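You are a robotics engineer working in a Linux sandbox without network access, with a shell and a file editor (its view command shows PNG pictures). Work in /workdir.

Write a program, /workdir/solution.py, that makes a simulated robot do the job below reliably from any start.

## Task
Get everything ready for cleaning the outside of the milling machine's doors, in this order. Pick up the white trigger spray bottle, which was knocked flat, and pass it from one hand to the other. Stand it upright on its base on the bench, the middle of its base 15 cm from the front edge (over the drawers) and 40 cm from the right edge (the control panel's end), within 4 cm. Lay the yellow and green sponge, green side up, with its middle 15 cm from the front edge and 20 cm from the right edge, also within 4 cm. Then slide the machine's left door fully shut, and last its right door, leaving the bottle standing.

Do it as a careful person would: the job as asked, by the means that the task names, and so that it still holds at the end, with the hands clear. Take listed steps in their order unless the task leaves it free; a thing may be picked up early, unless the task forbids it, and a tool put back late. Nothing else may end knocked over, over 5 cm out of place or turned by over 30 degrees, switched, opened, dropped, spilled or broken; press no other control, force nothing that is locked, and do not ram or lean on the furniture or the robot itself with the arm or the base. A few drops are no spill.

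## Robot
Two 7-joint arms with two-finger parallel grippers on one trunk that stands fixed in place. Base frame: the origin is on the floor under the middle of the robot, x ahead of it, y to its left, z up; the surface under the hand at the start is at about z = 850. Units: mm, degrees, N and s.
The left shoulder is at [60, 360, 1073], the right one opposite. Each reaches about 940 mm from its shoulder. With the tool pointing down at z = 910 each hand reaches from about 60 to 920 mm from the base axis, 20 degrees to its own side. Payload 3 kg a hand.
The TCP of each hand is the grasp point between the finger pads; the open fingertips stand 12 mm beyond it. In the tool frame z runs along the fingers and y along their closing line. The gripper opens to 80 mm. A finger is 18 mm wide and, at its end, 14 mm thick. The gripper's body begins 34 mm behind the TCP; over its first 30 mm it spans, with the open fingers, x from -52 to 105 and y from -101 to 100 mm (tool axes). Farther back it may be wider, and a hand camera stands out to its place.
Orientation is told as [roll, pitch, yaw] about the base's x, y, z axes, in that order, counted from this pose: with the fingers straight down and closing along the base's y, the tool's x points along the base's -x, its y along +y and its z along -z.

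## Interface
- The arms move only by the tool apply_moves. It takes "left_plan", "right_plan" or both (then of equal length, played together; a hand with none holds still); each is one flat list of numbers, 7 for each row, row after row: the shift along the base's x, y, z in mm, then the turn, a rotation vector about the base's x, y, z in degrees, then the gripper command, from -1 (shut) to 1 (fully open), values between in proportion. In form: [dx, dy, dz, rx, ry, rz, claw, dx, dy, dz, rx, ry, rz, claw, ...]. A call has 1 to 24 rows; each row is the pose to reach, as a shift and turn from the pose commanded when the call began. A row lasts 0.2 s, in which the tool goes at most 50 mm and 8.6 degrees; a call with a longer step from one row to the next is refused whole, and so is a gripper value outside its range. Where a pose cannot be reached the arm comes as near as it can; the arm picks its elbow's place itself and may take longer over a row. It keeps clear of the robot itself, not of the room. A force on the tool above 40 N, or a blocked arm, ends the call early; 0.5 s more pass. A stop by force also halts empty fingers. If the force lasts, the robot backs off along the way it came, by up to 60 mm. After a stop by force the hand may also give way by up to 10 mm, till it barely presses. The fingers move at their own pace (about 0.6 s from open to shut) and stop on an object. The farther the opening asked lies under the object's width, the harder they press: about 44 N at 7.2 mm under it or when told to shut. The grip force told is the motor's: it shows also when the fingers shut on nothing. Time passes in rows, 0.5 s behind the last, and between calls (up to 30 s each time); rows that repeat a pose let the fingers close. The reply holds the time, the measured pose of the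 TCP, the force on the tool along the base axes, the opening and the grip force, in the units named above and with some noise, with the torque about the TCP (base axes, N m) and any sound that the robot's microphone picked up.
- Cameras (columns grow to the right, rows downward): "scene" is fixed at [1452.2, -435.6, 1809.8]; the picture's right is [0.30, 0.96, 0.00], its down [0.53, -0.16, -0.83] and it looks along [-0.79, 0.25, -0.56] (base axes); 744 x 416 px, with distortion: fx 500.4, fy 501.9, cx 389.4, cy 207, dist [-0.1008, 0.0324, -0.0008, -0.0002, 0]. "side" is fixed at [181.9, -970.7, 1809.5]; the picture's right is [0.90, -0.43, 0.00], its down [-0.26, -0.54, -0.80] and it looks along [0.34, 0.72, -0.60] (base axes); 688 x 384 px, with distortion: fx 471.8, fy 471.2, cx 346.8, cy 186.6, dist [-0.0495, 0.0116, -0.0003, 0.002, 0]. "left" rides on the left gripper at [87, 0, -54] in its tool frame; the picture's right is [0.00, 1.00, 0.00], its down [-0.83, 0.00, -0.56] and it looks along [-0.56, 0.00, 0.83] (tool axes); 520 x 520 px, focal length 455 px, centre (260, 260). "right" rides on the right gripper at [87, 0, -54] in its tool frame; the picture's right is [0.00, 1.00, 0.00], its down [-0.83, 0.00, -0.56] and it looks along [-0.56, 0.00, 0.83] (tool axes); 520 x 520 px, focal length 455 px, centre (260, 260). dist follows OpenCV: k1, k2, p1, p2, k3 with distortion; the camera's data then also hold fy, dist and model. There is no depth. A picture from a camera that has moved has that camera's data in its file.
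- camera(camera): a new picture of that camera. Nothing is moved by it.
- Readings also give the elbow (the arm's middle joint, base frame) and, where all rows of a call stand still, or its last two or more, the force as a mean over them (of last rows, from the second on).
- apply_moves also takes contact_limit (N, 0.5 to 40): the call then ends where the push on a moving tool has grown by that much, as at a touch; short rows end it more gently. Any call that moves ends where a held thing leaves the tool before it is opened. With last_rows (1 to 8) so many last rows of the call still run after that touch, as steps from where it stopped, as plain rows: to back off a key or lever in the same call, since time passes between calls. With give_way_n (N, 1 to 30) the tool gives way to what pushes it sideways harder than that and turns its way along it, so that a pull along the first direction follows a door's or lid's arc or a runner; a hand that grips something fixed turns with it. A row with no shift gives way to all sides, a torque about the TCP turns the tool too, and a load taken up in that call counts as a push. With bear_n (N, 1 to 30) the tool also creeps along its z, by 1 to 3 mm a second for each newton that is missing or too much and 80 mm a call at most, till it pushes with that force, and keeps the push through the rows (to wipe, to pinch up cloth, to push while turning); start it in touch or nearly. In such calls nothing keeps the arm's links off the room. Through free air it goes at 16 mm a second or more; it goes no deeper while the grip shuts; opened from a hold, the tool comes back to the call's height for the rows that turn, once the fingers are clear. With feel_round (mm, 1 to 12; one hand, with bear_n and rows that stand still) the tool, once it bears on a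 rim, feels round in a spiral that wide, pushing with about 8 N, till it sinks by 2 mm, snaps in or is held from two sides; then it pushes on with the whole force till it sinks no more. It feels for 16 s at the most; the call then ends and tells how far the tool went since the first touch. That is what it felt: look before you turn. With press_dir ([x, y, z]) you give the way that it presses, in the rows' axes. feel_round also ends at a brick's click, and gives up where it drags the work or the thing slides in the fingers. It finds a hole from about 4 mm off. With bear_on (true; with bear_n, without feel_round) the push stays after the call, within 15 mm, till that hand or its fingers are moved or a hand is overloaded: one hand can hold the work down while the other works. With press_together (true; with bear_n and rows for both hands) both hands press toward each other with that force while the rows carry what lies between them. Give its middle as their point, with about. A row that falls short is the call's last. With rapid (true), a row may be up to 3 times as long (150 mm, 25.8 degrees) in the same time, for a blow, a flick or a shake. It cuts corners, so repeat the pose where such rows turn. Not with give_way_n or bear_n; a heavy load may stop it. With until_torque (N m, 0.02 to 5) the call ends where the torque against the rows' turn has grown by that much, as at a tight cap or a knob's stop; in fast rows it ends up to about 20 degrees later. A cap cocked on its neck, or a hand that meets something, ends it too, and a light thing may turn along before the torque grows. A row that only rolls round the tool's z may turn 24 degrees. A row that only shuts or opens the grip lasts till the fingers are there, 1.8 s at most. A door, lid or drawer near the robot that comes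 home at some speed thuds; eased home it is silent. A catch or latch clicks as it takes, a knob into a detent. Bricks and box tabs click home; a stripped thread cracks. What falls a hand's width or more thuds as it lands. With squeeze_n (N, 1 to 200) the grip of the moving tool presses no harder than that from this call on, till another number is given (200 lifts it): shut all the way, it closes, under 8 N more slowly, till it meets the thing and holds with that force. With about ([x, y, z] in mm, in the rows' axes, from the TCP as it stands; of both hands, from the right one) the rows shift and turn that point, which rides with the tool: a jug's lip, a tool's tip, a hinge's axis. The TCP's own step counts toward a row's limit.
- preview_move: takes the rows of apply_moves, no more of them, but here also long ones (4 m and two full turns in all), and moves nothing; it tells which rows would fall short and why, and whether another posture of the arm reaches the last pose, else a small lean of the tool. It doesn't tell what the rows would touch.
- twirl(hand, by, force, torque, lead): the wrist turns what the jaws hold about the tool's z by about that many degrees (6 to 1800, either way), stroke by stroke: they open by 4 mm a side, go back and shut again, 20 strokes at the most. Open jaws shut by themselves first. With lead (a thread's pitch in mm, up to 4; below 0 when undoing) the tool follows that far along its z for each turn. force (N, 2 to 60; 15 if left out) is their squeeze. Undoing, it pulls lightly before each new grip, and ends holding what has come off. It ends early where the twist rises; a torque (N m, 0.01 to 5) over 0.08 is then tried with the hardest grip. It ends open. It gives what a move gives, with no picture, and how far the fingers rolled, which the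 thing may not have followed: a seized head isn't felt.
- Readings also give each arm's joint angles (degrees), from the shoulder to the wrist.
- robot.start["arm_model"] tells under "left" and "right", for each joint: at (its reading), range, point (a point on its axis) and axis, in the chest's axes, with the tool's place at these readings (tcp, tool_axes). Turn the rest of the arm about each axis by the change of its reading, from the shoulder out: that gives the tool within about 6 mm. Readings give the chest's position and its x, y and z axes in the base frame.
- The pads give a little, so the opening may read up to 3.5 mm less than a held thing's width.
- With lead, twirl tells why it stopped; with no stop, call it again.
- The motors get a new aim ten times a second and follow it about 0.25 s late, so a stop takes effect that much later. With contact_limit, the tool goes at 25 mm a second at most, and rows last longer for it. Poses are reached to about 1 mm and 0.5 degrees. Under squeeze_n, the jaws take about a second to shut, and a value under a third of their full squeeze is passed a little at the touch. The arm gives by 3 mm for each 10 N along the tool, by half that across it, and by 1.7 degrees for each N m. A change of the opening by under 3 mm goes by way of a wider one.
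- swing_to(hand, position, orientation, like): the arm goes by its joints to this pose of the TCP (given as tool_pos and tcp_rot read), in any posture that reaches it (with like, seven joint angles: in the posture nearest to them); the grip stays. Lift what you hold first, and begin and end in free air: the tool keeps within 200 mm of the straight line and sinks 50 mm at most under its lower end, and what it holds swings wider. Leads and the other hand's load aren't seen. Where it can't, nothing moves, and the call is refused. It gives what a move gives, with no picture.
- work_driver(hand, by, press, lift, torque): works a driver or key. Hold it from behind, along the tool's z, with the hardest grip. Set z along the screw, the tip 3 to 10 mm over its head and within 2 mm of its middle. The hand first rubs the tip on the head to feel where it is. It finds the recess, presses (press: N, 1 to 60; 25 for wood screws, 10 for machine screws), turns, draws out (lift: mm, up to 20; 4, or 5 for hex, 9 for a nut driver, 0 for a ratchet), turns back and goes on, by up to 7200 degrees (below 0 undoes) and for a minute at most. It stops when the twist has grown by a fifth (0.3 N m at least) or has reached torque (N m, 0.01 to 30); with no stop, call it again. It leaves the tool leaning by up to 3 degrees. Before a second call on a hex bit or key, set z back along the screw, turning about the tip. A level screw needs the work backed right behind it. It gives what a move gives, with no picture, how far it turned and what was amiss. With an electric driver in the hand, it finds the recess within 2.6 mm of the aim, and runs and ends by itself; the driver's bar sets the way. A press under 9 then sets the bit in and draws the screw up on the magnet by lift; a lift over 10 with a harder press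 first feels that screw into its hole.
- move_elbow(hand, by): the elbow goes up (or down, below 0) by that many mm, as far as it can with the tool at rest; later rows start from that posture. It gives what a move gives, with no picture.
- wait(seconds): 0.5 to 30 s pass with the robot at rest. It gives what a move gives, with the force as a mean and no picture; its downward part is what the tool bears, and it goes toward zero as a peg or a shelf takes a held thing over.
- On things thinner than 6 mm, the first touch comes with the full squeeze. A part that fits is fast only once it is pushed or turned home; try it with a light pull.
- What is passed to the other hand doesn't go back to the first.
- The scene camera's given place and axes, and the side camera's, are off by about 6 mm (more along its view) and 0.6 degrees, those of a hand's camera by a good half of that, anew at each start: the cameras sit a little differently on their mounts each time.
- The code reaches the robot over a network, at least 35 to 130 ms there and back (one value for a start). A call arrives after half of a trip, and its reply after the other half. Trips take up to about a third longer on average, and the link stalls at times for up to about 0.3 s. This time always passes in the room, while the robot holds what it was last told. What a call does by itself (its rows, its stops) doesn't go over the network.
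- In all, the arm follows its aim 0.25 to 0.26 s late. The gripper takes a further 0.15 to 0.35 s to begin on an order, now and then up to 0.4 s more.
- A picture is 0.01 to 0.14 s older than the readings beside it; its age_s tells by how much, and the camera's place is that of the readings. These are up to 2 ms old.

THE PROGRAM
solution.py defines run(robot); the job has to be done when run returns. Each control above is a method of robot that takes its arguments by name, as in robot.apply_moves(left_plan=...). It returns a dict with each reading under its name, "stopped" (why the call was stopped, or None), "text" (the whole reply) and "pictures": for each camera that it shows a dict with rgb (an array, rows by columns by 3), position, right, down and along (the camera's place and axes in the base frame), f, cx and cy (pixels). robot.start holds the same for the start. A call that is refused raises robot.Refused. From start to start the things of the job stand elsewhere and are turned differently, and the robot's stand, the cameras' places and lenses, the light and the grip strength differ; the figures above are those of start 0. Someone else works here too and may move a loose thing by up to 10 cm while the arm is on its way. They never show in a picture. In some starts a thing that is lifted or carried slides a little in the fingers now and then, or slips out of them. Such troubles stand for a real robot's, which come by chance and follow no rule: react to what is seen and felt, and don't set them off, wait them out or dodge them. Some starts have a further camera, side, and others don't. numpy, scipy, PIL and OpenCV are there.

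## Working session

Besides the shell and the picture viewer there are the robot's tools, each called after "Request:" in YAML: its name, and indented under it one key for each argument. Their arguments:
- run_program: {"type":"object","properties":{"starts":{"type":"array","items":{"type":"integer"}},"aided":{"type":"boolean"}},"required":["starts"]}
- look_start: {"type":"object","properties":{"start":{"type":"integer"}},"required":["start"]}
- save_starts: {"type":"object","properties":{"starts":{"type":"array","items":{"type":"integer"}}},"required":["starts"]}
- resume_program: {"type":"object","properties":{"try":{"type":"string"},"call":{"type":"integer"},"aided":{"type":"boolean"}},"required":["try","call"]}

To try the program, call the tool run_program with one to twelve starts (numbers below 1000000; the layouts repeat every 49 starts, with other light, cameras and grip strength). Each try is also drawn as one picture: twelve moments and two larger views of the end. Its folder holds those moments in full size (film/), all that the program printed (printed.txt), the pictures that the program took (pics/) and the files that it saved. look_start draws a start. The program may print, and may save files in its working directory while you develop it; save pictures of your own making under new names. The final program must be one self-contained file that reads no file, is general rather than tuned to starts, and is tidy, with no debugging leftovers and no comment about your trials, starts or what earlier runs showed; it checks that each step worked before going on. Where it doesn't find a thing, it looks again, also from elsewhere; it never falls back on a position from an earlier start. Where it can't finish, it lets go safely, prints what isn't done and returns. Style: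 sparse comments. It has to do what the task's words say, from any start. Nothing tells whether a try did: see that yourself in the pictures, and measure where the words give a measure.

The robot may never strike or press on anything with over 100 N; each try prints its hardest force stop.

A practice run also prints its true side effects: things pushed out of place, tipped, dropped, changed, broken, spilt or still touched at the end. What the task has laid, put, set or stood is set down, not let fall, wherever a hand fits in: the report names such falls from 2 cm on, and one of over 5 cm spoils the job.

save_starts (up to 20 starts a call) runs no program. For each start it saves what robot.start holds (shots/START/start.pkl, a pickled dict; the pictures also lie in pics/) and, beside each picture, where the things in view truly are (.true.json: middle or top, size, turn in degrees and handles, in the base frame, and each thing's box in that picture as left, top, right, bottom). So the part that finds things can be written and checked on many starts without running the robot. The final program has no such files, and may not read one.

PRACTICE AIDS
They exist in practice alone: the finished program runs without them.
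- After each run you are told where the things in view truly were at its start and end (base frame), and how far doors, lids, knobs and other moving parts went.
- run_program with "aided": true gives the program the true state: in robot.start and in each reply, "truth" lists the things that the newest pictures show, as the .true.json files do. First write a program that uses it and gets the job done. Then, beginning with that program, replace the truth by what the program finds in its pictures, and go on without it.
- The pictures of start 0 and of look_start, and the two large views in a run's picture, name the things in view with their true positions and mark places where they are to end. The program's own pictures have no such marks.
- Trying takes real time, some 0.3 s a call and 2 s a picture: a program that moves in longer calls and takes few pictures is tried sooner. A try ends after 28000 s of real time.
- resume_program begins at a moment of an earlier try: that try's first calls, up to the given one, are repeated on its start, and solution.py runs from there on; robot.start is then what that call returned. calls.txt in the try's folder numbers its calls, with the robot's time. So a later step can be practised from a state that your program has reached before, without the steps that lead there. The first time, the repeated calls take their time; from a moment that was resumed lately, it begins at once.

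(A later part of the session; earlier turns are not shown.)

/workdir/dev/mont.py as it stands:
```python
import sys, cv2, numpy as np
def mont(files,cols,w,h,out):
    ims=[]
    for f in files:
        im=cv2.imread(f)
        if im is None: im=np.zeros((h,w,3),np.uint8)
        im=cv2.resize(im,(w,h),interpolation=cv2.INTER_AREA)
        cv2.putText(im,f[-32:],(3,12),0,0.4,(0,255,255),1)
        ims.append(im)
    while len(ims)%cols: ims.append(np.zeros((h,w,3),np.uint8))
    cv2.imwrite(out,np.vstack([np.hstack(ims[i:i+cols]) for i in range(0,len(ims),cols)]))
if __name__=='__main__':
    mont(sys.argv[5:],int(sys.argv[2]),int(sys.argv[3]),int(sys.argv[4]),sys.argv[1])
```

```bash
cd /workdir; cat > dev/summ.py <<'E'
import pickle, json, glob, numpy as np, sys, os
ids=sorted(int(d) for d in os.listdir('shots'))
for i in ids:
    s=pickle.load(open(f'shots/{i}/start.pkl','rb'))
    T={}
    for f in glob.glob(f'shots/{i}/pics/*.true.json'):
        for t in json.load(open(f))['things']: T[t['name']]=t
    b=T.get('spray bottle'); be=T.get('loading bench'); sp=T.get('sponge'); l=T.get('left sliding door'); r=T.get('right sliding door')
    o=np.array(be['top'])*[1,1,0]
    c=np.array(sp['corners']); e=c[1]-c[0]
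    I=lambda v:[int(x) for x in v]
    print(i, 'bench',I(be['top']),be['yaw'],'bot',I(b['centre']-o),b['yaw'],b['tilt'],'sp',I(sp['centre']-o),int(np.degrees(np.arctan2(e[1],e[0]))%180),sp['top_z'],'L',I(l['handles'][0]-o),l['now'],'R',I(r['handles'][0]-o),r['now'],len(s['pictures']))
E
python3 dev/summ.py;python3 dev/mont.py dev/m1.png 5 380 380 $(for i in $(seq 1 20); do echo shots/$i/pics/000_left.png; done)
```

```text
0 bench [535, 75, 850] -90.0 bot [-122, 236, 877] -51.0 91 sp [-119, -18, 866] 158 882.0 L [343, 239, 1160] 353.0 R [343, -529, 1160] 353.0 4
1 bench [535, 125, 850] -90.0 bot [-122, 236, 877] -51.0 91 sp [-109, 44, 866] 135 882.0 L [343, 238, 1160] 353.0 R [343, -529, 1160] 353.0 4
2 bench [535, 25, 850] -90.0 bot [-122, 236, 877] -51.0 91 sp [-51, -109, 866] 150 882.0 L [343, 239, 1160] 353.0 R [343, -529, 1160] 353.0 4
3 bench [535, 125, 850] -90.0 bot [-122, 236, 877] -51.0 91 sp [-137, -79, 866] 105 882.0 L [343, 239, 1160] 353.0 R [343, -529, 1160] 353.0 4
4 bench [535, 75, 850] -90.0 bot [-122, 236, 877] -51.0 91 sp [-54, -97, 866] 161 882.0 L [343, 239, 1160] 353.0 R [343, -529, 1160] 353.0 4
5 bench [535, 175, 850] -90.0 bot [-122, 236, 877] -51.0 91 sp [-71, -101, 866] 153 882.0 L [343, 238, 1160] 353.0 R [343, -529, 1160] 353.0 4
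6 bench [535, 125, 850] -90.0 bot [-122, 236, 877] -51.0 91 sp [-15, -72, 866] 141 882.0 L [343, 238, 1160] 353.0 R [343, -529, 1160] 353.0 4
7 bench [535, 125, 850] -90.0 bot [-122, 236, 877] -51.0 91 sp [-3, -92, 866] 141 882.0 L [343, 238, 1160] 353.0 R [343, -529, 1160] 353.0 4
8 bench [535, 75, 850] -90.0 bot [-122, 236, 877] -51.0 91 sp [57, -109, 866] 162 882.0 L [343, 239, 1160] 353.0 R [343, -529, 1160] 353.0 4
9 bench [585, 75, 850] -90.0 bot [-97, 251, 877] -55.0 91 sp [-60, 159, 866] 100 882.0 L [343, 238, 1160] 353.0 R [343, -529, 1160] 353.0 4
10 bench [535, 125, 850] -90.0 bot [-122, 236, 877] -51.0 91 sp [-86, 60, 866] 173 882.0 L [343, 238, 1160] 353.0 R [343, -529, 1160] 353.0 4
11 bench [585, 75, 850] -90.0 bot [-122, 236, 877] -51.0 91 sp [-83, -49, 866] 93 882.0 L [343, 238, 1160] 353.0 R [343, -529, 1160] 353.0 4
12 bench [585, 75, 850] -90.0 bot [-122, 236, 877] -51.0 91 sp [-131, -8, 866] 94 882.0 L [343, 238, 1160] 353.0 R [343, -529, 1160] 353.0 4
13 bench [585, 75, 850] -90.0 bot [-122, 236, 877] -51.0 91 sp [-153, -26, 866] 96 882.0 L [343, 239, 1160] 353.0 R [343, -529, 1160] 353.0 4
14 bench [585, 125, 850] -90.0 bot [-122, 236, 877] -51.0 91 sp [-139, -59, 866] 178 882.0 L [343, 239, 1160] 353.0 R [343, -529, 1160] 353.0 4
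15 bench [535, 75, 850] -90.0 bot [-122, 236, 877] -51.0 91 sp [-106, -91, 866] 105 882.0 L [343, 239, 1160] 353.0 R [343, -529, 1160] 353.0 4
16 bench [585, 125, 850] -90.0 bot [-122, 236, 877] -51.0 91 sp [-148, -18, 866] 104 882.0 L [343, 238, 1160] 353.0 R [343, -529, 1160] 353.0 4
17 bench [535, 175, 850] -90.0 bot [-122, 236, 877] -51.0 91 sp [-188, -28, 866] 144 882.0 L [343, 239, 1160] 353.0 R [343, -529, 1160] 353.0 4
18 bench [585, 125, 850] -90.0 bot [-122, 236, 877] -51.0 91 sp [-104, -21, 866] 161 882.0 L [343, 238, 1160] 353.0 R [343, -529, 1160] 353.0 4
19 bench [535, 75, 850] -90.0 bot [-122, 236, 877] -51.0 91 sp [-144, -56, 866] 153 882.0 L [343, 238, 1160] 353.0 R [343, -529, 1160] 353.0 4
20 bench [535, 125, 850] -90.0 bot [-122, 236, 877] -51.0 91 sp [-114, 34, 866] 155 882.0 L [343, 238, 1160] 353.0 R [343, -529, 1160] 353.0 4
21 bench [535, 125, 850] -90.0 bot [-122, 236, 877] -51.0 91 sp [-147, -3, 866] 173 882.0 L [343, 239, 1160] 353.0 R [343, -529, 1160] 353.0 4
22 bench [535, 125, 850] -90.0 bot [-122, 236, 877] -51.0 91 sp [-113, -35, 866] 107 882.0 L [343, 239, 1160] 353.0 R [343, -529, 1160] 353.0 4
23 bench [585, 125, 850] -90.0 bot [-122, 236, 877] -51.0 91 sp [-102, -20, 866] 126 882.0 L [343, 238, 1160] 353.0 R [343, -529, 1160] 353.0 4
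24 bench [535, 125, 850] -90.0 bot [-122, 236, 877] -51.0 91 sp [7, -122, 866] 162 882.0 L [343, 239, 1160] 353.0 R [343, -529, 1160] 353.0 4
25 bench [535, 175, 850] -90.0 bot [-122, 236, 877] -51.0 91 sp [-61, 119, 866] 144 882.0 L [343, 239, 1160] 353.0 R [343, -529, 1160] 353.0 4
26 bench [535, 125, 850] -90.0 bot [-122, 236, 877] -51.0 91 sp [-147, 69, 866] 120 882.0 L [343, 238, 1160] 353.0 R [343, -529, 1160] 353.0 4
27 bench [535, 75, 850] -90.0 bot [-122, 236, 877] -51.0 91 sp [67, -96, 866] 106 882.0 L [343, 239, 1160] 353.0 R [343, -529, 1160] 353.0 4
28 bench [535, 125, 850] -90.0 bot [-122, 236, 877] -51.0 91 sp [31, -111, 866] 113 882.0 L [343, 239, 1160] 353.0 R [343, -529, 1160] 353.0 4
29 bench [535, 125, 850] -90.0 bot [-122, 236, 877] -51.0 91 sp [-124, -106, 866] 176 882.0 L [343, 239, 1160] 353.0 R [343, -529, 1160] 353.0 4
30 bench [535, 125, 850] -90.0 bot [-122, 236, 877] -51.0 91 sp [77, -85, 866] 168 882.0 L [343, 238, 1160] 353.0 R [343, -529, 1160] 353.0 4
31 bench [535, 125, 850] -90.0 bot [-122, 236, 877] -51.0 91 sp [-49, -90, 866] 150 882.0 L [343, 239, 1160] 353.0 R [343, -529, 1160] 353.0 4
32 bench [535, 125, 850] -90.0 bot [-122, 236, 877] -51.0 91 sp [-78, -102, 866] 174 882.0 L [343, 239, 1160] 353.0 R [343, -529, 1160] 353.0 4
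33 bench [535, 125, 850] -90.0 bot [-122, 236, 877] -51.0 91 sp [-131, -98, 866] 118 882.0 L [343, 239, 1160] 353.0 R [343, -529, 1160] 353.0 4
34 bench [535, 125, 850] -90.0 bot [-122, 236, 877] -51.0 91 sp [1, -120, 866] 171 882.0 L [343, 238, 1160] 353.0 R [343, -529, 1160] 353.0 4
35 bench [535, 75, 850] -90.0 bot [-122, 236, 877] -51.0 91 sp [-111, -45, 866] 121 882.0 L [343, 239, 1160] 353.0 R [343, -529, 1160] 353.0 4
36 bench [535, 125, 850] -90.0 bot [-122, 236, 877] -51.0 91 sp [-125, 26, 866] 96 882.0 L [343, 238, 1160] 353.0 R [343, -529, 1160] 353.0 4
37 bench [535, 125, 850] -90.0 bot [-122, 236, 877] -51.0 91 sp [-163, -58, 866] 94 882.0 L [343, 238, 1160] 353.0 R [343, -529, 1160] 353.0 4
38 bench [535, 175, 850] -90.0 bot [-122, 236, 877] -51.0 91 sp [53, -88, 866] 120 882.0 L [343, 238, 1160] 353.0 R [343, -529, 1160] 353.0 4
39 bench [535, 75, 850] -90.0 bot [-122, 236, 877] -51.0 91 sp [-114, 59, 866] 91 882.0 L [343, 238, 1160] 353.0 R [343, -529, 1160] 353.0 4
40 bench [585, 75, 850] -90.0 bot [-122, 236, 877] -51.0 91 sp [-99, -104, 866] 110 882.0 L [343, 239, 1160] 353.0 R [343, -529, 1160] 353.0 4
41 bench [535, 125, 850] -90.0 bot [-122, 236, 877] -51.0 91 sp [-91, -89, 866] 93 882.0 L [343, 238, 1160] 353.0 R [343, -529, 1160] 353.0 4
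42 bench [535, 125, 850] -90.0 bot [-122, 236, 877] -51.0 91 sp [-24, -104, 866] 101 882.0 L [343, 238, 1160] 353.0 R [343, -529, 1160] 353.0 4
43 bench [585, 125, 850] -90.0 bot [-122, 236, 877] -51.0 91 sp [-113, -42, 866] 157 882.0 L [343, 239, 1160] 353.0 R [343, -529, 1160] 353.0 4
44 bench [535, 175, 850] -90.0 bot [-122, 236, 877] -51.0 91 sp [-44, -128, 866] 174 882.0 L [343, 239, 1160] 353.0 R [343, -529, 1160] 353.0 4
45 bench [535, 75, 850] -90.0 bot [-122, 236, 877] -51.0 91 sp [-48, -101, 866] 146 882.0 L [343, 239, 1160] 353.0 R [343, -529, 1160] 353.0 4
46 bench [535, 125, 850] -90.0 bot [-122, 236, 877] -51.0 91 sp [-123, -69, 866] 108 882.0 L [343, 239, 1160] 353.0 R [343, -529, 1160] 353.0 4
47 bench [535, 75, 850] -90.0 bot [-122, 236, 877] -51.0 91 sp [-58, -79, 866] 129 882.0 L [343, 238, 1160] 353.0 R [343, -529, 1160] 353.0 4
48 bench [585, 175, 850] -90.0 bot [-122, 236, 877] -51.0 91 sp [-147, -100, 866] 151 882.0 L [343, 239, 1160] 353.0 R [343, -529, 1160] 353.0 4
49 bench [535, 75, 850] -90.0 bot [-122, 236, 877] -51.0 91 sp [-119, -18, 866] 158 882.0 L [343, 239, 1160] 353.0 R [343, -529, 1160] 353.0 4
50 bench [535, 125, 850] -90.0 bot [-122, 236, 877] -51.0 91 sp [-109, 44, 866] 135 882.0 L [343, 239, 1160] 353.0 R [343, -529, 1160] 353.0 4
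51 bench [535, 25, 850] -90.0 bot [-122, 236, 877] -51.0 91 sp [-51, -109, 866] 150 882.0 L [343, 238, 1160] 353.0 R [343, -529, 1160] 353.0 4
58 bench [585, 75, 850] -90.0 bot [-97, 251, 877] -55.0 91 sp [-60, 159, 866] 100 882.0 L [343, 238, 1160] 353.0 R [343, -529, 1160] 353.0 4
```

View /workdir/dev/m1.png

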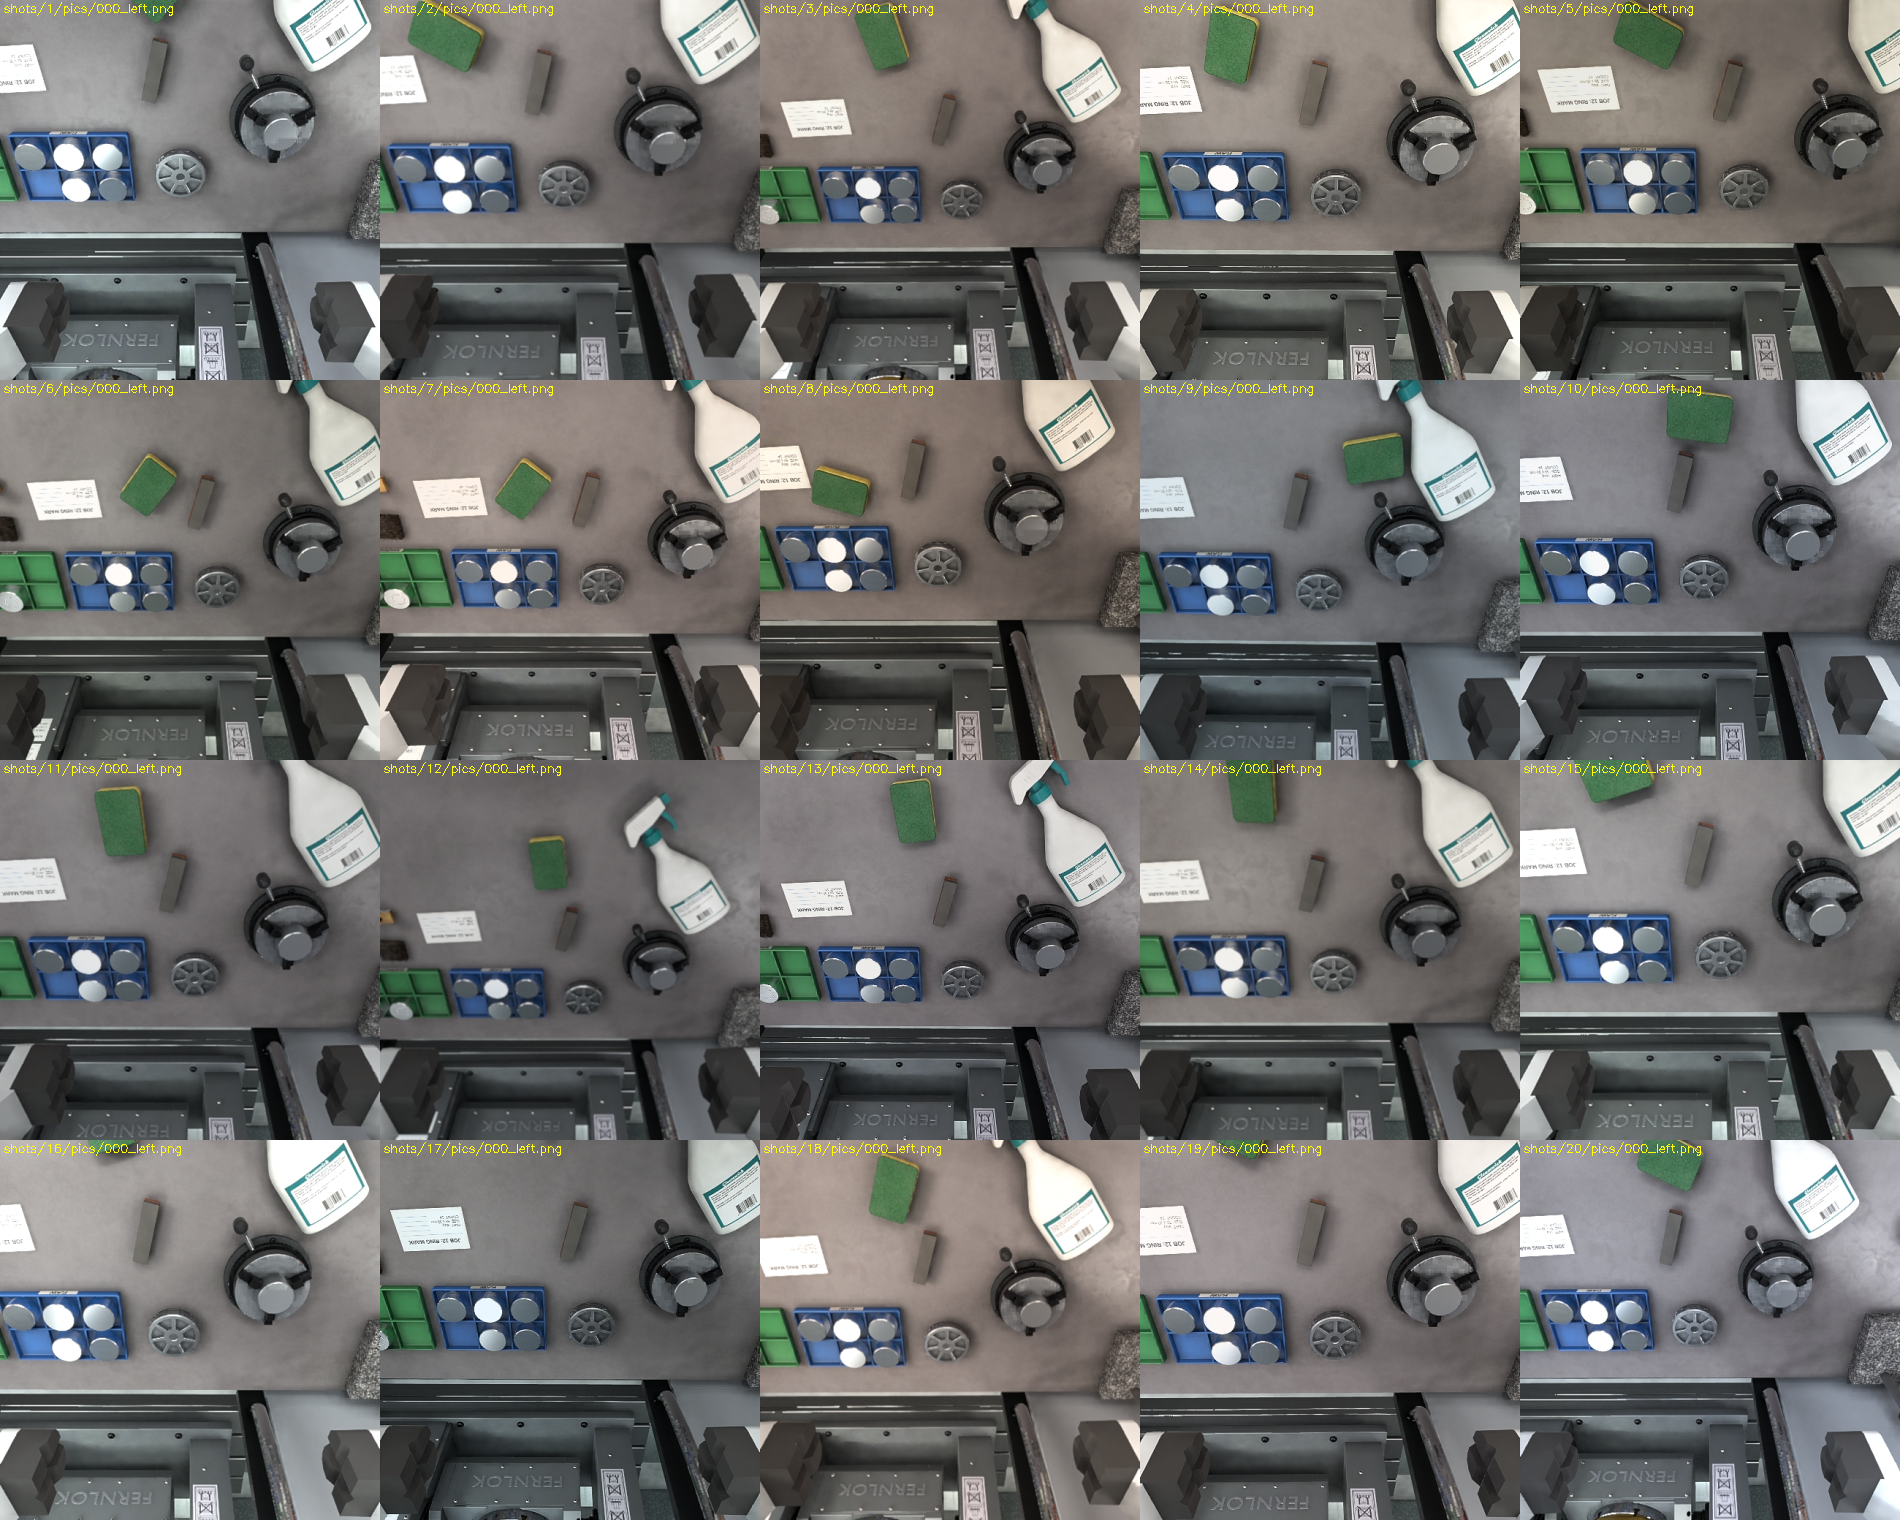

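```bash
cd /workdir; cat > dev/lib0.py <<'E'
import numpy as np, cv2, pickle, time
from scipy.spatial.transform import Rotation as Rot

DOWN = np.diag([-1.0, 1.0, -1.0])
def rpy_to_R(rpy): return Rot.from_euler('xyz', rpy, degrees=True).as_matrix() @ DOWN
def R_to_rpy(R): return Rot.from_matrix(R @ DOWN).as_euler('xyz', degrees=True)
def turn(axis, deg):
    a=np.asarray(axis,float); return Rot.from_rotvec(a/np.linalg.norm(a)*np.radians(deg)).as_matrix()
def unit(v):
    v=np.asarray(v,float); return v/np.linalg.norm(v)
def frame(z, y):
    z=unit(z); y=np.asarray(y,float); y=unit(y-z*(y@z)); return np.column_stack([np.cross(y,z),y,z])

class Bot:
    def __init__(s, robot):
        s.r=robot; s.st=robot.start; s.grip={h:robot.start[h+'_width']/40-1 for h in('left','right')}
        for h in s.grip: s.grip[h]=min(1,s.grip[h]) if robot.start[h+'_grip_force']<5 else -1
        s.n=0
    def pose(s,h): return np.array(s.st[h+'_tool_pos'],float), rpy_to_R(s.st[h+'_tcp_rot'])
    def show(s,tag=''):
        st=s.st
        print(tag,'t',st['time_s'],'stopped',st['stopped'])
        for h in('left','right'):
            print('   ',h,st[h+'_tool_pos'],st[h+'_tcp_rot'],'F',st[h+'_wrist_force'],'M',st[h+'_moment'],'w',st[h+'_width'],st[h+'_grip_force'],'q',st[h+'_joint angles'])
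    def move(s, goals, step=40, ang=7, hold=0, **kw):
        for it in range(6):
            d={}; n=1
            for h,(p,R) in goals.items():
                p0,R0=s.pose(h)
                dp=np.asarray(p,float)-p0; rv=Rot.from_matrix(R@R0.T).as_rotvec(degrees=True)
                d[h]=(dp,rv); n=max(n,int(np.ceil(max(np.linalg.norm(dp)/step,np.linalg.norm(rv)/ang))))
            m=min(n,24-hold)
            plans={h+'_plan':[float(x) for k in list(range(1,m+1))+[m]*hold for x in (*(dp*k/n),*(rv*k/n),s.grip[h])] for h,(dp,rv) in d.items()}
            s.st=s.r.apply_moves(**plans,**kw)
            if s.st['stopped'] or m==n: break
        return s.st
    def claw(s,h,v,rows=5,**kw):
        s.grip[h]=v
        s.st=s.r.apply_moves(**{h+'_plan':[0,0,0,0,0,0,v]*rows},**kw)
    def snap(s,cam,name):
        st=s.r.camera(camera=cam)
        p=st['pictures'][cam]
        pickle.dump({k:p[k] for k in p},open(f'{name}.pkl','wb'))
        cv2.imwrite(f'{name}.png',p['rgb'][...,::-1])
        return p
E
cat > dev/e1.py <<'E'
def run(robot):
    b=Bot(robot)
    t=time.time()
    b.move({'left':([450,300,1300],rpy_to_R([0,30,0])),'right':([400,-400,1300],rpy_to_R([0,30,0]))}); b.show('a'); print(time.time()-t, list(b.st.keys()), list(b.st['pictures'].keys()))
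    print(b.st['text'])
    b.snap('left','a_l'); b.snap('right','a_r'); print(time.time()-t)
    b.move({'left':([440,330,1080],rpy_to_R([0,30,39])),'right':([400,-100,1300],rpy_to_R([0,30,0]))}); b.show('b')
    b.snap('left','b_l'); b.snap('right','b_r')
    b.move({'left':([360,270,1000],rpy_to_R([0,20,39]))}); b.show('c')
    b.snap('left','c_l')
    b.move({'left':([600,250,1250],rpy_to_R([0,-50,0])),'right':([600,-350,1250],rpy_to_R([0,-50,0]))}); b.show('d')
    b.snap('left','d_l'); b.snap('right','d_r')
    b.move({'left':([620,420,1150],rpy_to_R([0,-40,-15])),'right':([620,-480,1150],rpy_to_R([0,-40,5]))}); b.show('e')
    b.snap('left','e_l'); b.snap('right','e_r')
    b.move({'left':([680,120,1150],rpy_to_R([0,-45,30])),'right':([680,-260,1150],rpy_to_R([0,-45,-30]))}); b.show('f')
    b.snap('left','f_l'); b.snap('right','f_r')
    b.snap('scene','f_s'); b.snap('side','f_d')
E
cat dev/lib0.py dev/e1.py > solution.py
```

```text
(no output)
```

Request:
run_program:
  starts: [0]
  aided: true

```text
start 0: the program ran to its end; ended at 13 s after 19 calls; force stops 0; side effects: none; picture: runs/004_start0/film.png
truly, at the start (base frame, mm): spray bottle middle [413.0, 311.0, 877.0], turned -51.0 degrees; loading bench top [535.0, 75.0, 850.0], turned -90.0 degrees; sponge middle [416.0, 57.0, 866.0]; left sliding door middle [969.0, 491.0, 1372.0], slid to 353.0 (shut 0.0, open 353.0); right sliding door middle [969.0, -626.0, 1372.0], slid to 353.0 (shut 0.0, open 353.0)
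truly, at the end (base frame, mm): spray bottle middle [413.0, 311.0, 877.0], turned -51.0 degrees; loading bench top [535.0, 75.0, 850.0], turned -90.0 degrees; sponge middle [416.0, 57.0, 866.0]; left sliding door middle [969.0, 491.0, 1372.0], slid to 353.0 (shut 0.0, open 353.0); right sliding door middle [969.0, -626.0, 1372.0], slid to 353.0 (shut 0.0, open 353.0); right chuck jaw middle [618.0, 272.0, 911.0], slid to 7.9 (shut 0.0, open 10.0); spoked aluminium wheel middle [755.0, 140.0, 864.0], turned -80.0 degrees; round aluminium slug middle [640.0, 310.0, 917.0], turned -87.0 degrees; round aluminium slug middle [708.0, 4.0, 870.0], turned -90.0 degrees; ring-marked aluminium slug middle [782.0, -320.0, 870.0], turned -90.0 degrees; round aluminium slug middle [708.0, -144.0, 870.0], turned 10.0 degrees; rear chuck jaw middle [684.0, 310.0, 911.0], slid to 7.9 (shut 0.0, open 10.0); green parts tray middle [745.0, -320.0, 859.0], turned -90.0 degrees; oilstone middle [555.0, 100.0, 862.0], turned -15.0 degrees; chuck lever middle [539.0, 251.0, 896.0], turned to 90.2 degrees (shut 0.0, open 100.0); inspection stamp middle [525.0, -300.0, 885.0], turned -85.0 degrees
truly, parts that move: left sliding door slides from 0 (shut) to 353 (open) mm: 353 at the start, 353 to 353 on the way, 353 at the end; right sliding door slides from 0 (shut) to 353 (open) mm: 353 at the start, 353 to 353 on the way, 353 at the end; chuck lever turns from 0 (shut) to 100 (open) degrees: 90.2 at the start, 90.2 to 90.2 on the way, 90.2 at the end; right chuck jaw slides from 0 (shut) to 10 (open) mm: 7.9 at the start, 7.9 to 7.9 on the way, 7.9 at the end; left chuck jaw slides from 0 (shut) to 10 (open) mm: 7.9 at the start, 7.9 to 7.9 on the way, 7.9 at the end; spray bottle trigger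 turns from 0 (shut) to 20 (open) degrees: -0 at the start, -0 to -0 on the way, -0 at the end; rear chuck jaw slides from 0 (shut) to 10 (open) mm: 7.9 at the start, 7.9 to 7.9 on the way, 7.9 at the end; tool drawer slides from 0 (shut) to 380 (open) mm: 0 at the start, 0 to 0 on the way, 0 at the end
ut the tool's z of", 'chest position', 'chest axes', 'truth', 'pictures'] []
time_s: 1.9
left_tool_pos: [449.1, 298.6, 1301.0]
left_tcp_rot: [0.0, 30.1, 0.0]
left_wrist_force: [0.5, 0.2, 0.4]
left_moment: [0.01, 0.02, -0.01]
left_width: 80.3
left_grip_force: 0.1
left_joint angles: [5.6, -6.1, 1.0, 89.2, 4.2, 126.7, 8.1]
left_elbow: [107.8, 351.2, 1399.2]
right_tool_pos: [399.4, -400.9, 1300.4]
right_tcp_rot: [0.0, 30.1, 0.0]
right_wrist_force: [-0.2, -0.3, 1.1]
right_moment: [0.02, 0.04, 0.0]
right_width: 79.9
right_grip_force: 0.0
right_joint angles: [0.5, -15.5, -4.4, 99.1, -3.6, 126.3, -4.8]
right_elbow: [52.5, -365.8, 1398.1]
left joints allow a turn about the tool's z of: [220.0, -110.0]
right joints allow a turn about the tool's z of: [130.0, -210.0]
chest position: [0.3, -0.1, 1073.0]
chest axes: [[1.0, 0.0, -0.0003], [0.0, 1.0, 0.0], [0.0003, 0.0, 1.0]]
2.148315668106079
b t 4.3 stopped None
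    left [438.9, 332.7, 1080.0] [0.1, 30.2, 39.2] F [0.0, -0.5, 0.8] M [0.05, -0.03, -0.01] w 80.3 0.0 q [-1.7, -14.1, -2.8, 131.4, 16.0, 88.3, 30.8]
    right [398.8, -98.9, 1299.8] [-0.3, 30.0, -0.1] F [0.1, -0.1, 0.7] M [0.03, 0.0, -0.01] w 79.9 0.0 q [12.2, -3.9, 16.1, 87.7, 17.1, 122.1, 33.8]
c t 5.8 stopped None
    left [362.1, 267.3, 999.1] [0.0, 19.8, 39.0] F [0.3, -0.1, -0.4] M [0.0, 0.01, -0.02] w 80.3 0.0 q [3.2, -28.4, 6.1, 156.5, 18.9, 66.8, 37.4]
    right [399.0, -99.6, 1300.1] [-0.1, 30.0, 0.0] F [0.9, -0.7, 0.5] M [0.0, 0.01, 0.0] w 79.9 0.1 q [12.1, -4.1, 16.0, 87.9, 17.2, 122.0, 33.6]
d t 8.9 stopped None
    left [599.6, 250.4, 1247.4] [0.3, -49.9, -0.4] F [0.2, -0.2, 0.2] M [-0.02, 0.02, 0.01] w 80.3 0.0 q [-3.3, -23.8, 13.8, 136.6, -11.5, 17.8, 20.9]
    right [601.0, -349.1, 1250.4] [0.1, -49.9, 0.1] F [0.1, -0.8, 0.3] M [0.01, -0.02, -0.02] w 79.9 0.1 q [2.3, -25.0, -1.3, 138.6, -3.8, 16.6, 3.9]
e t 10.7 stopped None
    left [621.0, 423.3, 1152.0] [0.0, -40.3, -15.3] F [0.3, 1.1, 0.9] M [0.0, 0.02, 0.02] w 80.3 0.0 q [24.3, -16.7, -30.4, 136.3, 17.7, 21.5, -37.5]
    right [621.2, -479.5, 1147.8] [0.1, -40.3, 5.1] F [0.2, -0.5, 0.5] M [-0.01, -0.06, -0.03] w 79.9 0.0 q [18.0, -14.6, -29.4, 136.0, 14.8, 18.7, -30.6]
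f t 13.1 stopped None
    left [676.2, 118.0, 1149.6] [-0.3, -44.8, 30.5] F [0.2, 0.3, 0.0] M [0.03, 0.03, -0.02] w 80.3 0.0 q [2.7, 7.9, 27.5, 107.0, -54.4, 53.6, 88.8]
    right [681.1, -260.3, 1151.7] [-0.2, -45.0, -30.1] F [-0.4, 0.3, 0.2] M [-0.01, -0.02, -0.01] w 79.9 0.2 q [-7.1, -1.6, 20.4, 119.2, -50.9, 38.3, 78.1]
```

```bash
cd /workdir; ls runs/004_start0 runs/004_start0/*/ | head -80; cat runs/004_start0/calls.txt | cut -c1-200 | head -30
```

```text
runs/004_start0:
a_l.pkl
a_l.png
a_r.pkl
a_r.png
b_l.pkl
b_l.png
b_r.pkl
b_r.png
c_l.pkl
c_l.png
calls.txt
d_l.pkl
d_l.png
d_r.pkl
d_r.png
e_l.pkl
e_l.png
e_r.pkl
e_r.png
f_d.pkl
f_d.png
f_l.pkl
f_l.png
f_r.pkl
f_r.png
f_s.pkl
f_s.png
film
film.png
pics
printed.txt
solution.py

runs/004_start0/film/:
00_0s.png
01_0s.png
02_6s.png
03_6s.png
04_6s.png
05_11s.png
06_11s.png
07_13s.png
08_13s.png
09_13s.png
10_13s.png
11_13s.png

runs/004_start0/pics/:
000_left.json
000_left.png
000_right.json
000_right.png
000_scene.json
000_scene.png
000_side.json
000_side.png
002_left.json
002_left.png
003_right.json
003_right.png
005_left.json
005_left.png
006_right.json
006_right.png
009_left.json
009_left.png
011_left.json
011_left.png
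012_right.json
012_right.png
014_left.json
014_left.png
015_right.json
015_right.png
018_left.json
018_left.png
019_right.json
019_right.png
020_scene.json
1 1.9 s apply_moves
2 2.0 s camera
3 2.1 s camera
4 4.3 s apply_moves
5 4.3 s camera
6 4.4 s camera
7 5.8 s apply_moves
8 5.8 s camera
9 8.9 s apply_moves
10 9.0 s camera
11 9.1 s camera
12 10.7 s apply_moves
13 10.7 s camera
14 10.8 s camera
15 13.1 s apply_moves
16 13.2 s camera
17 13.2 s camera
18 13.3 s camera
19 13.4 s camera
```

```bash
cd /workdir; R=runs/004_start0; python3 dev/mont.py dev/m1.png 3 520 520 $R/{a_l,a_r,b_l,b_r,c_l,d_l}.png;  python3 dev/mont.py dev/m2.png 3 520 520 $R/{d_r,e_l,e_r,f_l,f_r,f_d}.png
```

```text
(no output)
```

View /workdir/dev/m1.png

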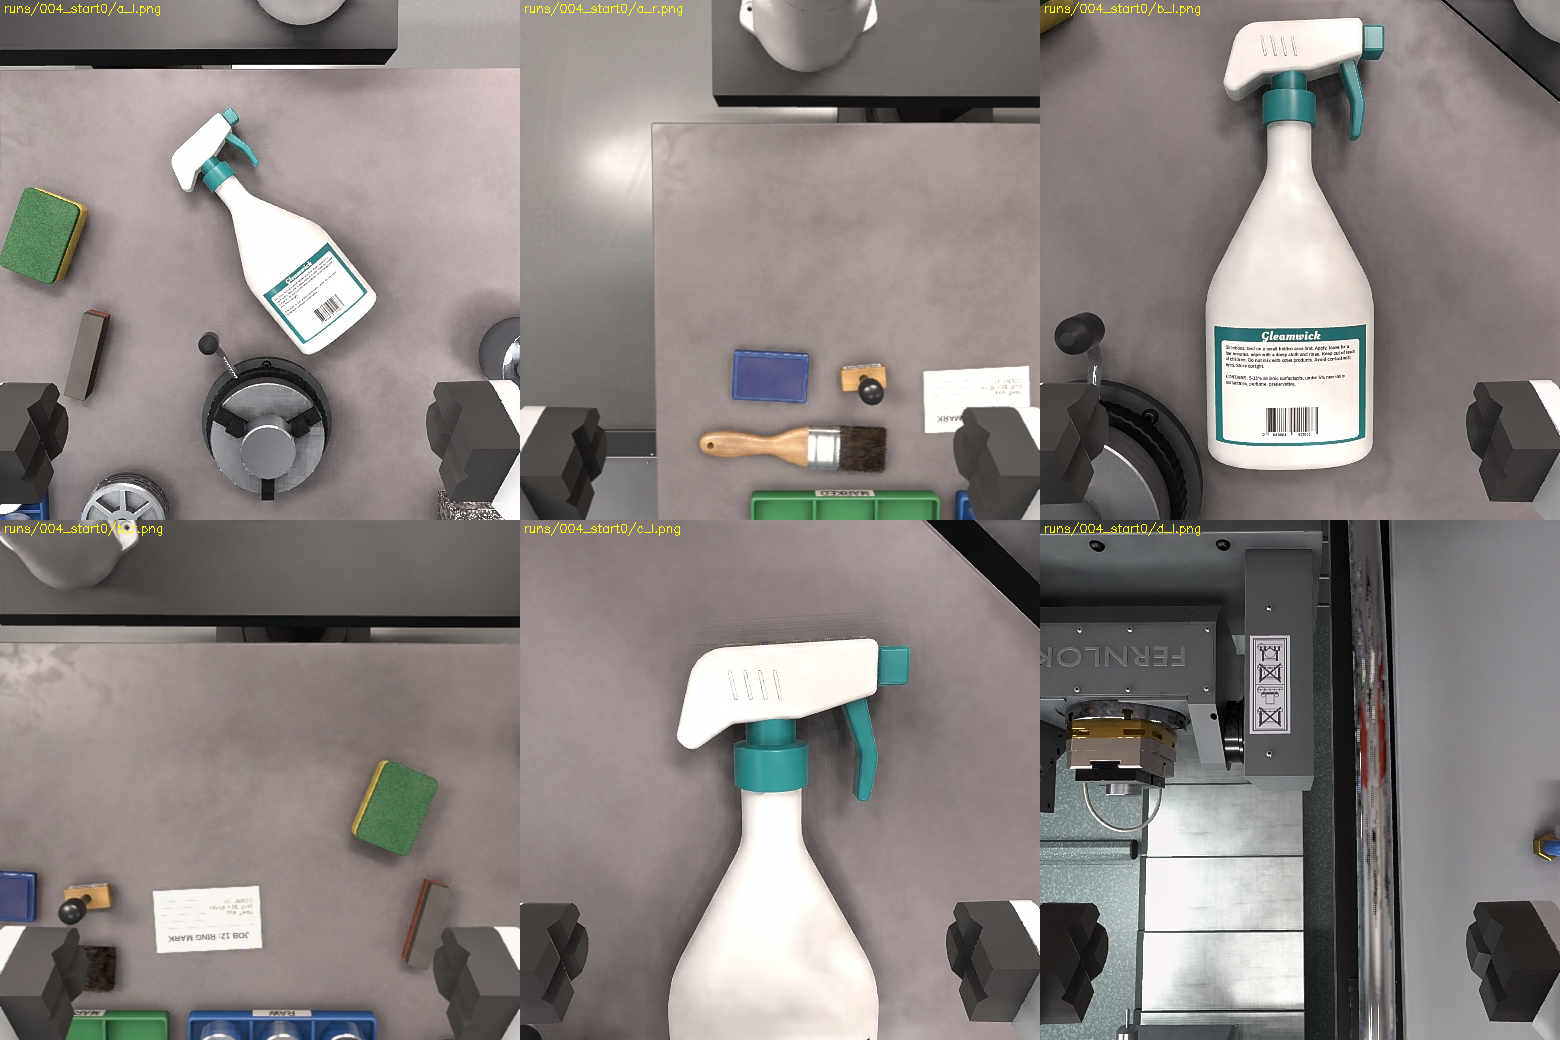

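View /workdir/dev/m2.png

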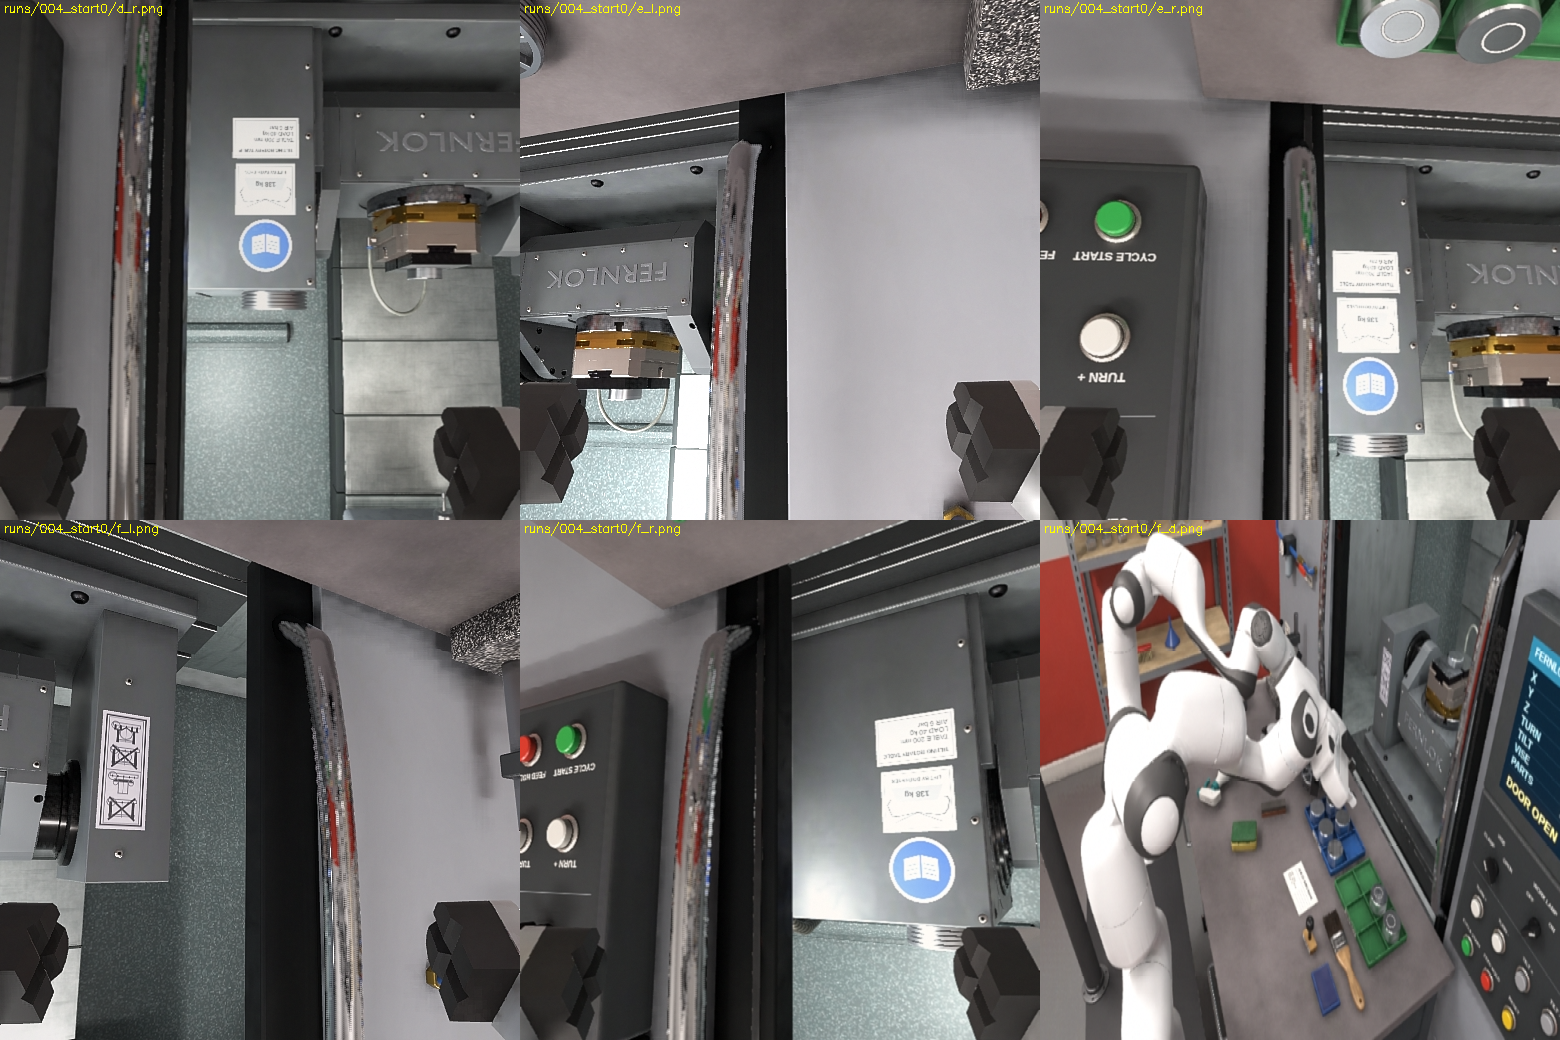

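View /workdir/runs/004_start0/film.png

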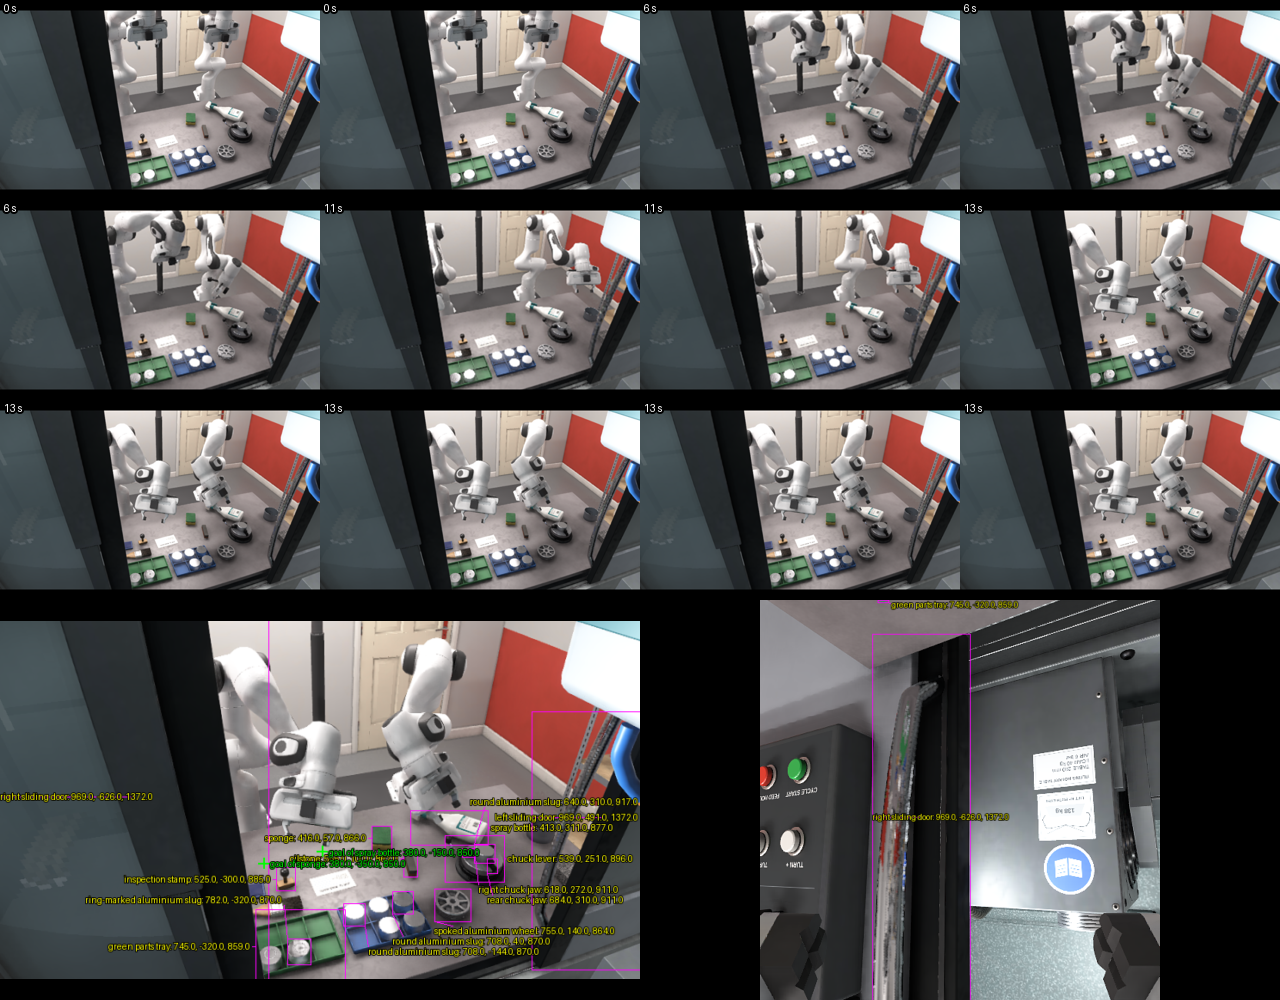

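```bash
cd /workdir; cat > dev/rect.py <<'E'
import numpy as np, cv2, pickle
def project(p,X):
    d=np.asarray(X,float)-p['position']
    z=d@p['along']; x=d@p['right']/z; y=d@p['down']/z
    if 'dist' in p:
        k1,k2,p1,p2,k3=p['dist']; r2=x*x+y*y; k=1+k1*r2+k2*r2*r2
        x,y=x*k+2*p1*x*y+p2*(r2+2*x*x), y*k+p1*(r2+2*y*y)+2*p2*x*y
    return np.stack([p['cx']+p['f']*x,p['cy']+p.get('fy',p['f'])*y],-1)
def rect(p,o,u,v,ur,vr,s,grid=10):
    U,V=np.meshgrid(np.arange(ur[0],ur[1],1/s),np.arange(vr[0],vr[1],1/s))
    X=np.array(o)+U[...,None]*np.array(u)+V[...,None]*np.array(v)
    m=project(p,X).astype(np.float32)-0.5
    im=cv2.remap(p['rgb'][...,::-1].copy(),m[...,0],m[...,1],cv2.INTER_CUBIC)
    if grid:
        ov=im.copy()
        for a in range(int(np.ceil(ur[0]/grid))*grid,ur[1],grid):
            c=int((a-ur[0])*s); cv2.line(ov,(c,0),(c,9999),(0,0,255) if a%(5*grid)==0 else (255,128,0),1)
        for a in range(int(np.ceil(vr[0]/grid))*grid,vr[1],grid):
            c=int((a-vr[0])*s); cv2.line(ov,(0,c),(9999,c),(0,0,255) if a%(5*grid)==0 else (255,128,0),1)
        im=cv2.addWeighted(im,0.7,ov,0.3,0)
        for a in range(int(np.ceil(ur[0]/grid/5))*grid*5,ur[1],grid*5): cv2.putText(im,str(a),(int((a-ur[0])*s)+2,12),0,0.45,(0,255,255),1)
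        for a in range(int(np.ceil(vr[0]/grid/5))*grid*5,vr[1],grid*5): cv2.putText(im,str(a),(0,int((a-vr[0])*s)-2),0,0.45,(0,255,255),1)
    return im
def L(f): return pickle.load(open(f,'rb'))
E
cat > dev/t.py <<'E'
import sys; sys.path.insert(0,'dev')
from rect import *
R='runs/004_start0/'
a=np.radians(39); ax=np.array([np.cos(a),np.sin(a),0]); w=np.array([-np.sin(a),np.cos(a),0])
ims=[rect(L(R+n+'.pkl'),[413,311,877],w,ax,(-80,80),(-160,160),3.2) for n in('a_l','b_l','c_l')]
cv2.imwrite('dev/m1.png',np.hstack(ims))
ims=[rect(L(R+n+'.pkl'),[0,0,850],[0,1,0],[1,0,0],yr,(100,650),1.3,20) for n,yr in(('a_r',(-700,-100)),('a_l',(0,600)))]
cv2.imwrite('dev/m2.png',np.hstack(ims))
E
python3 dev/t.py
```

```text
(no output)
```

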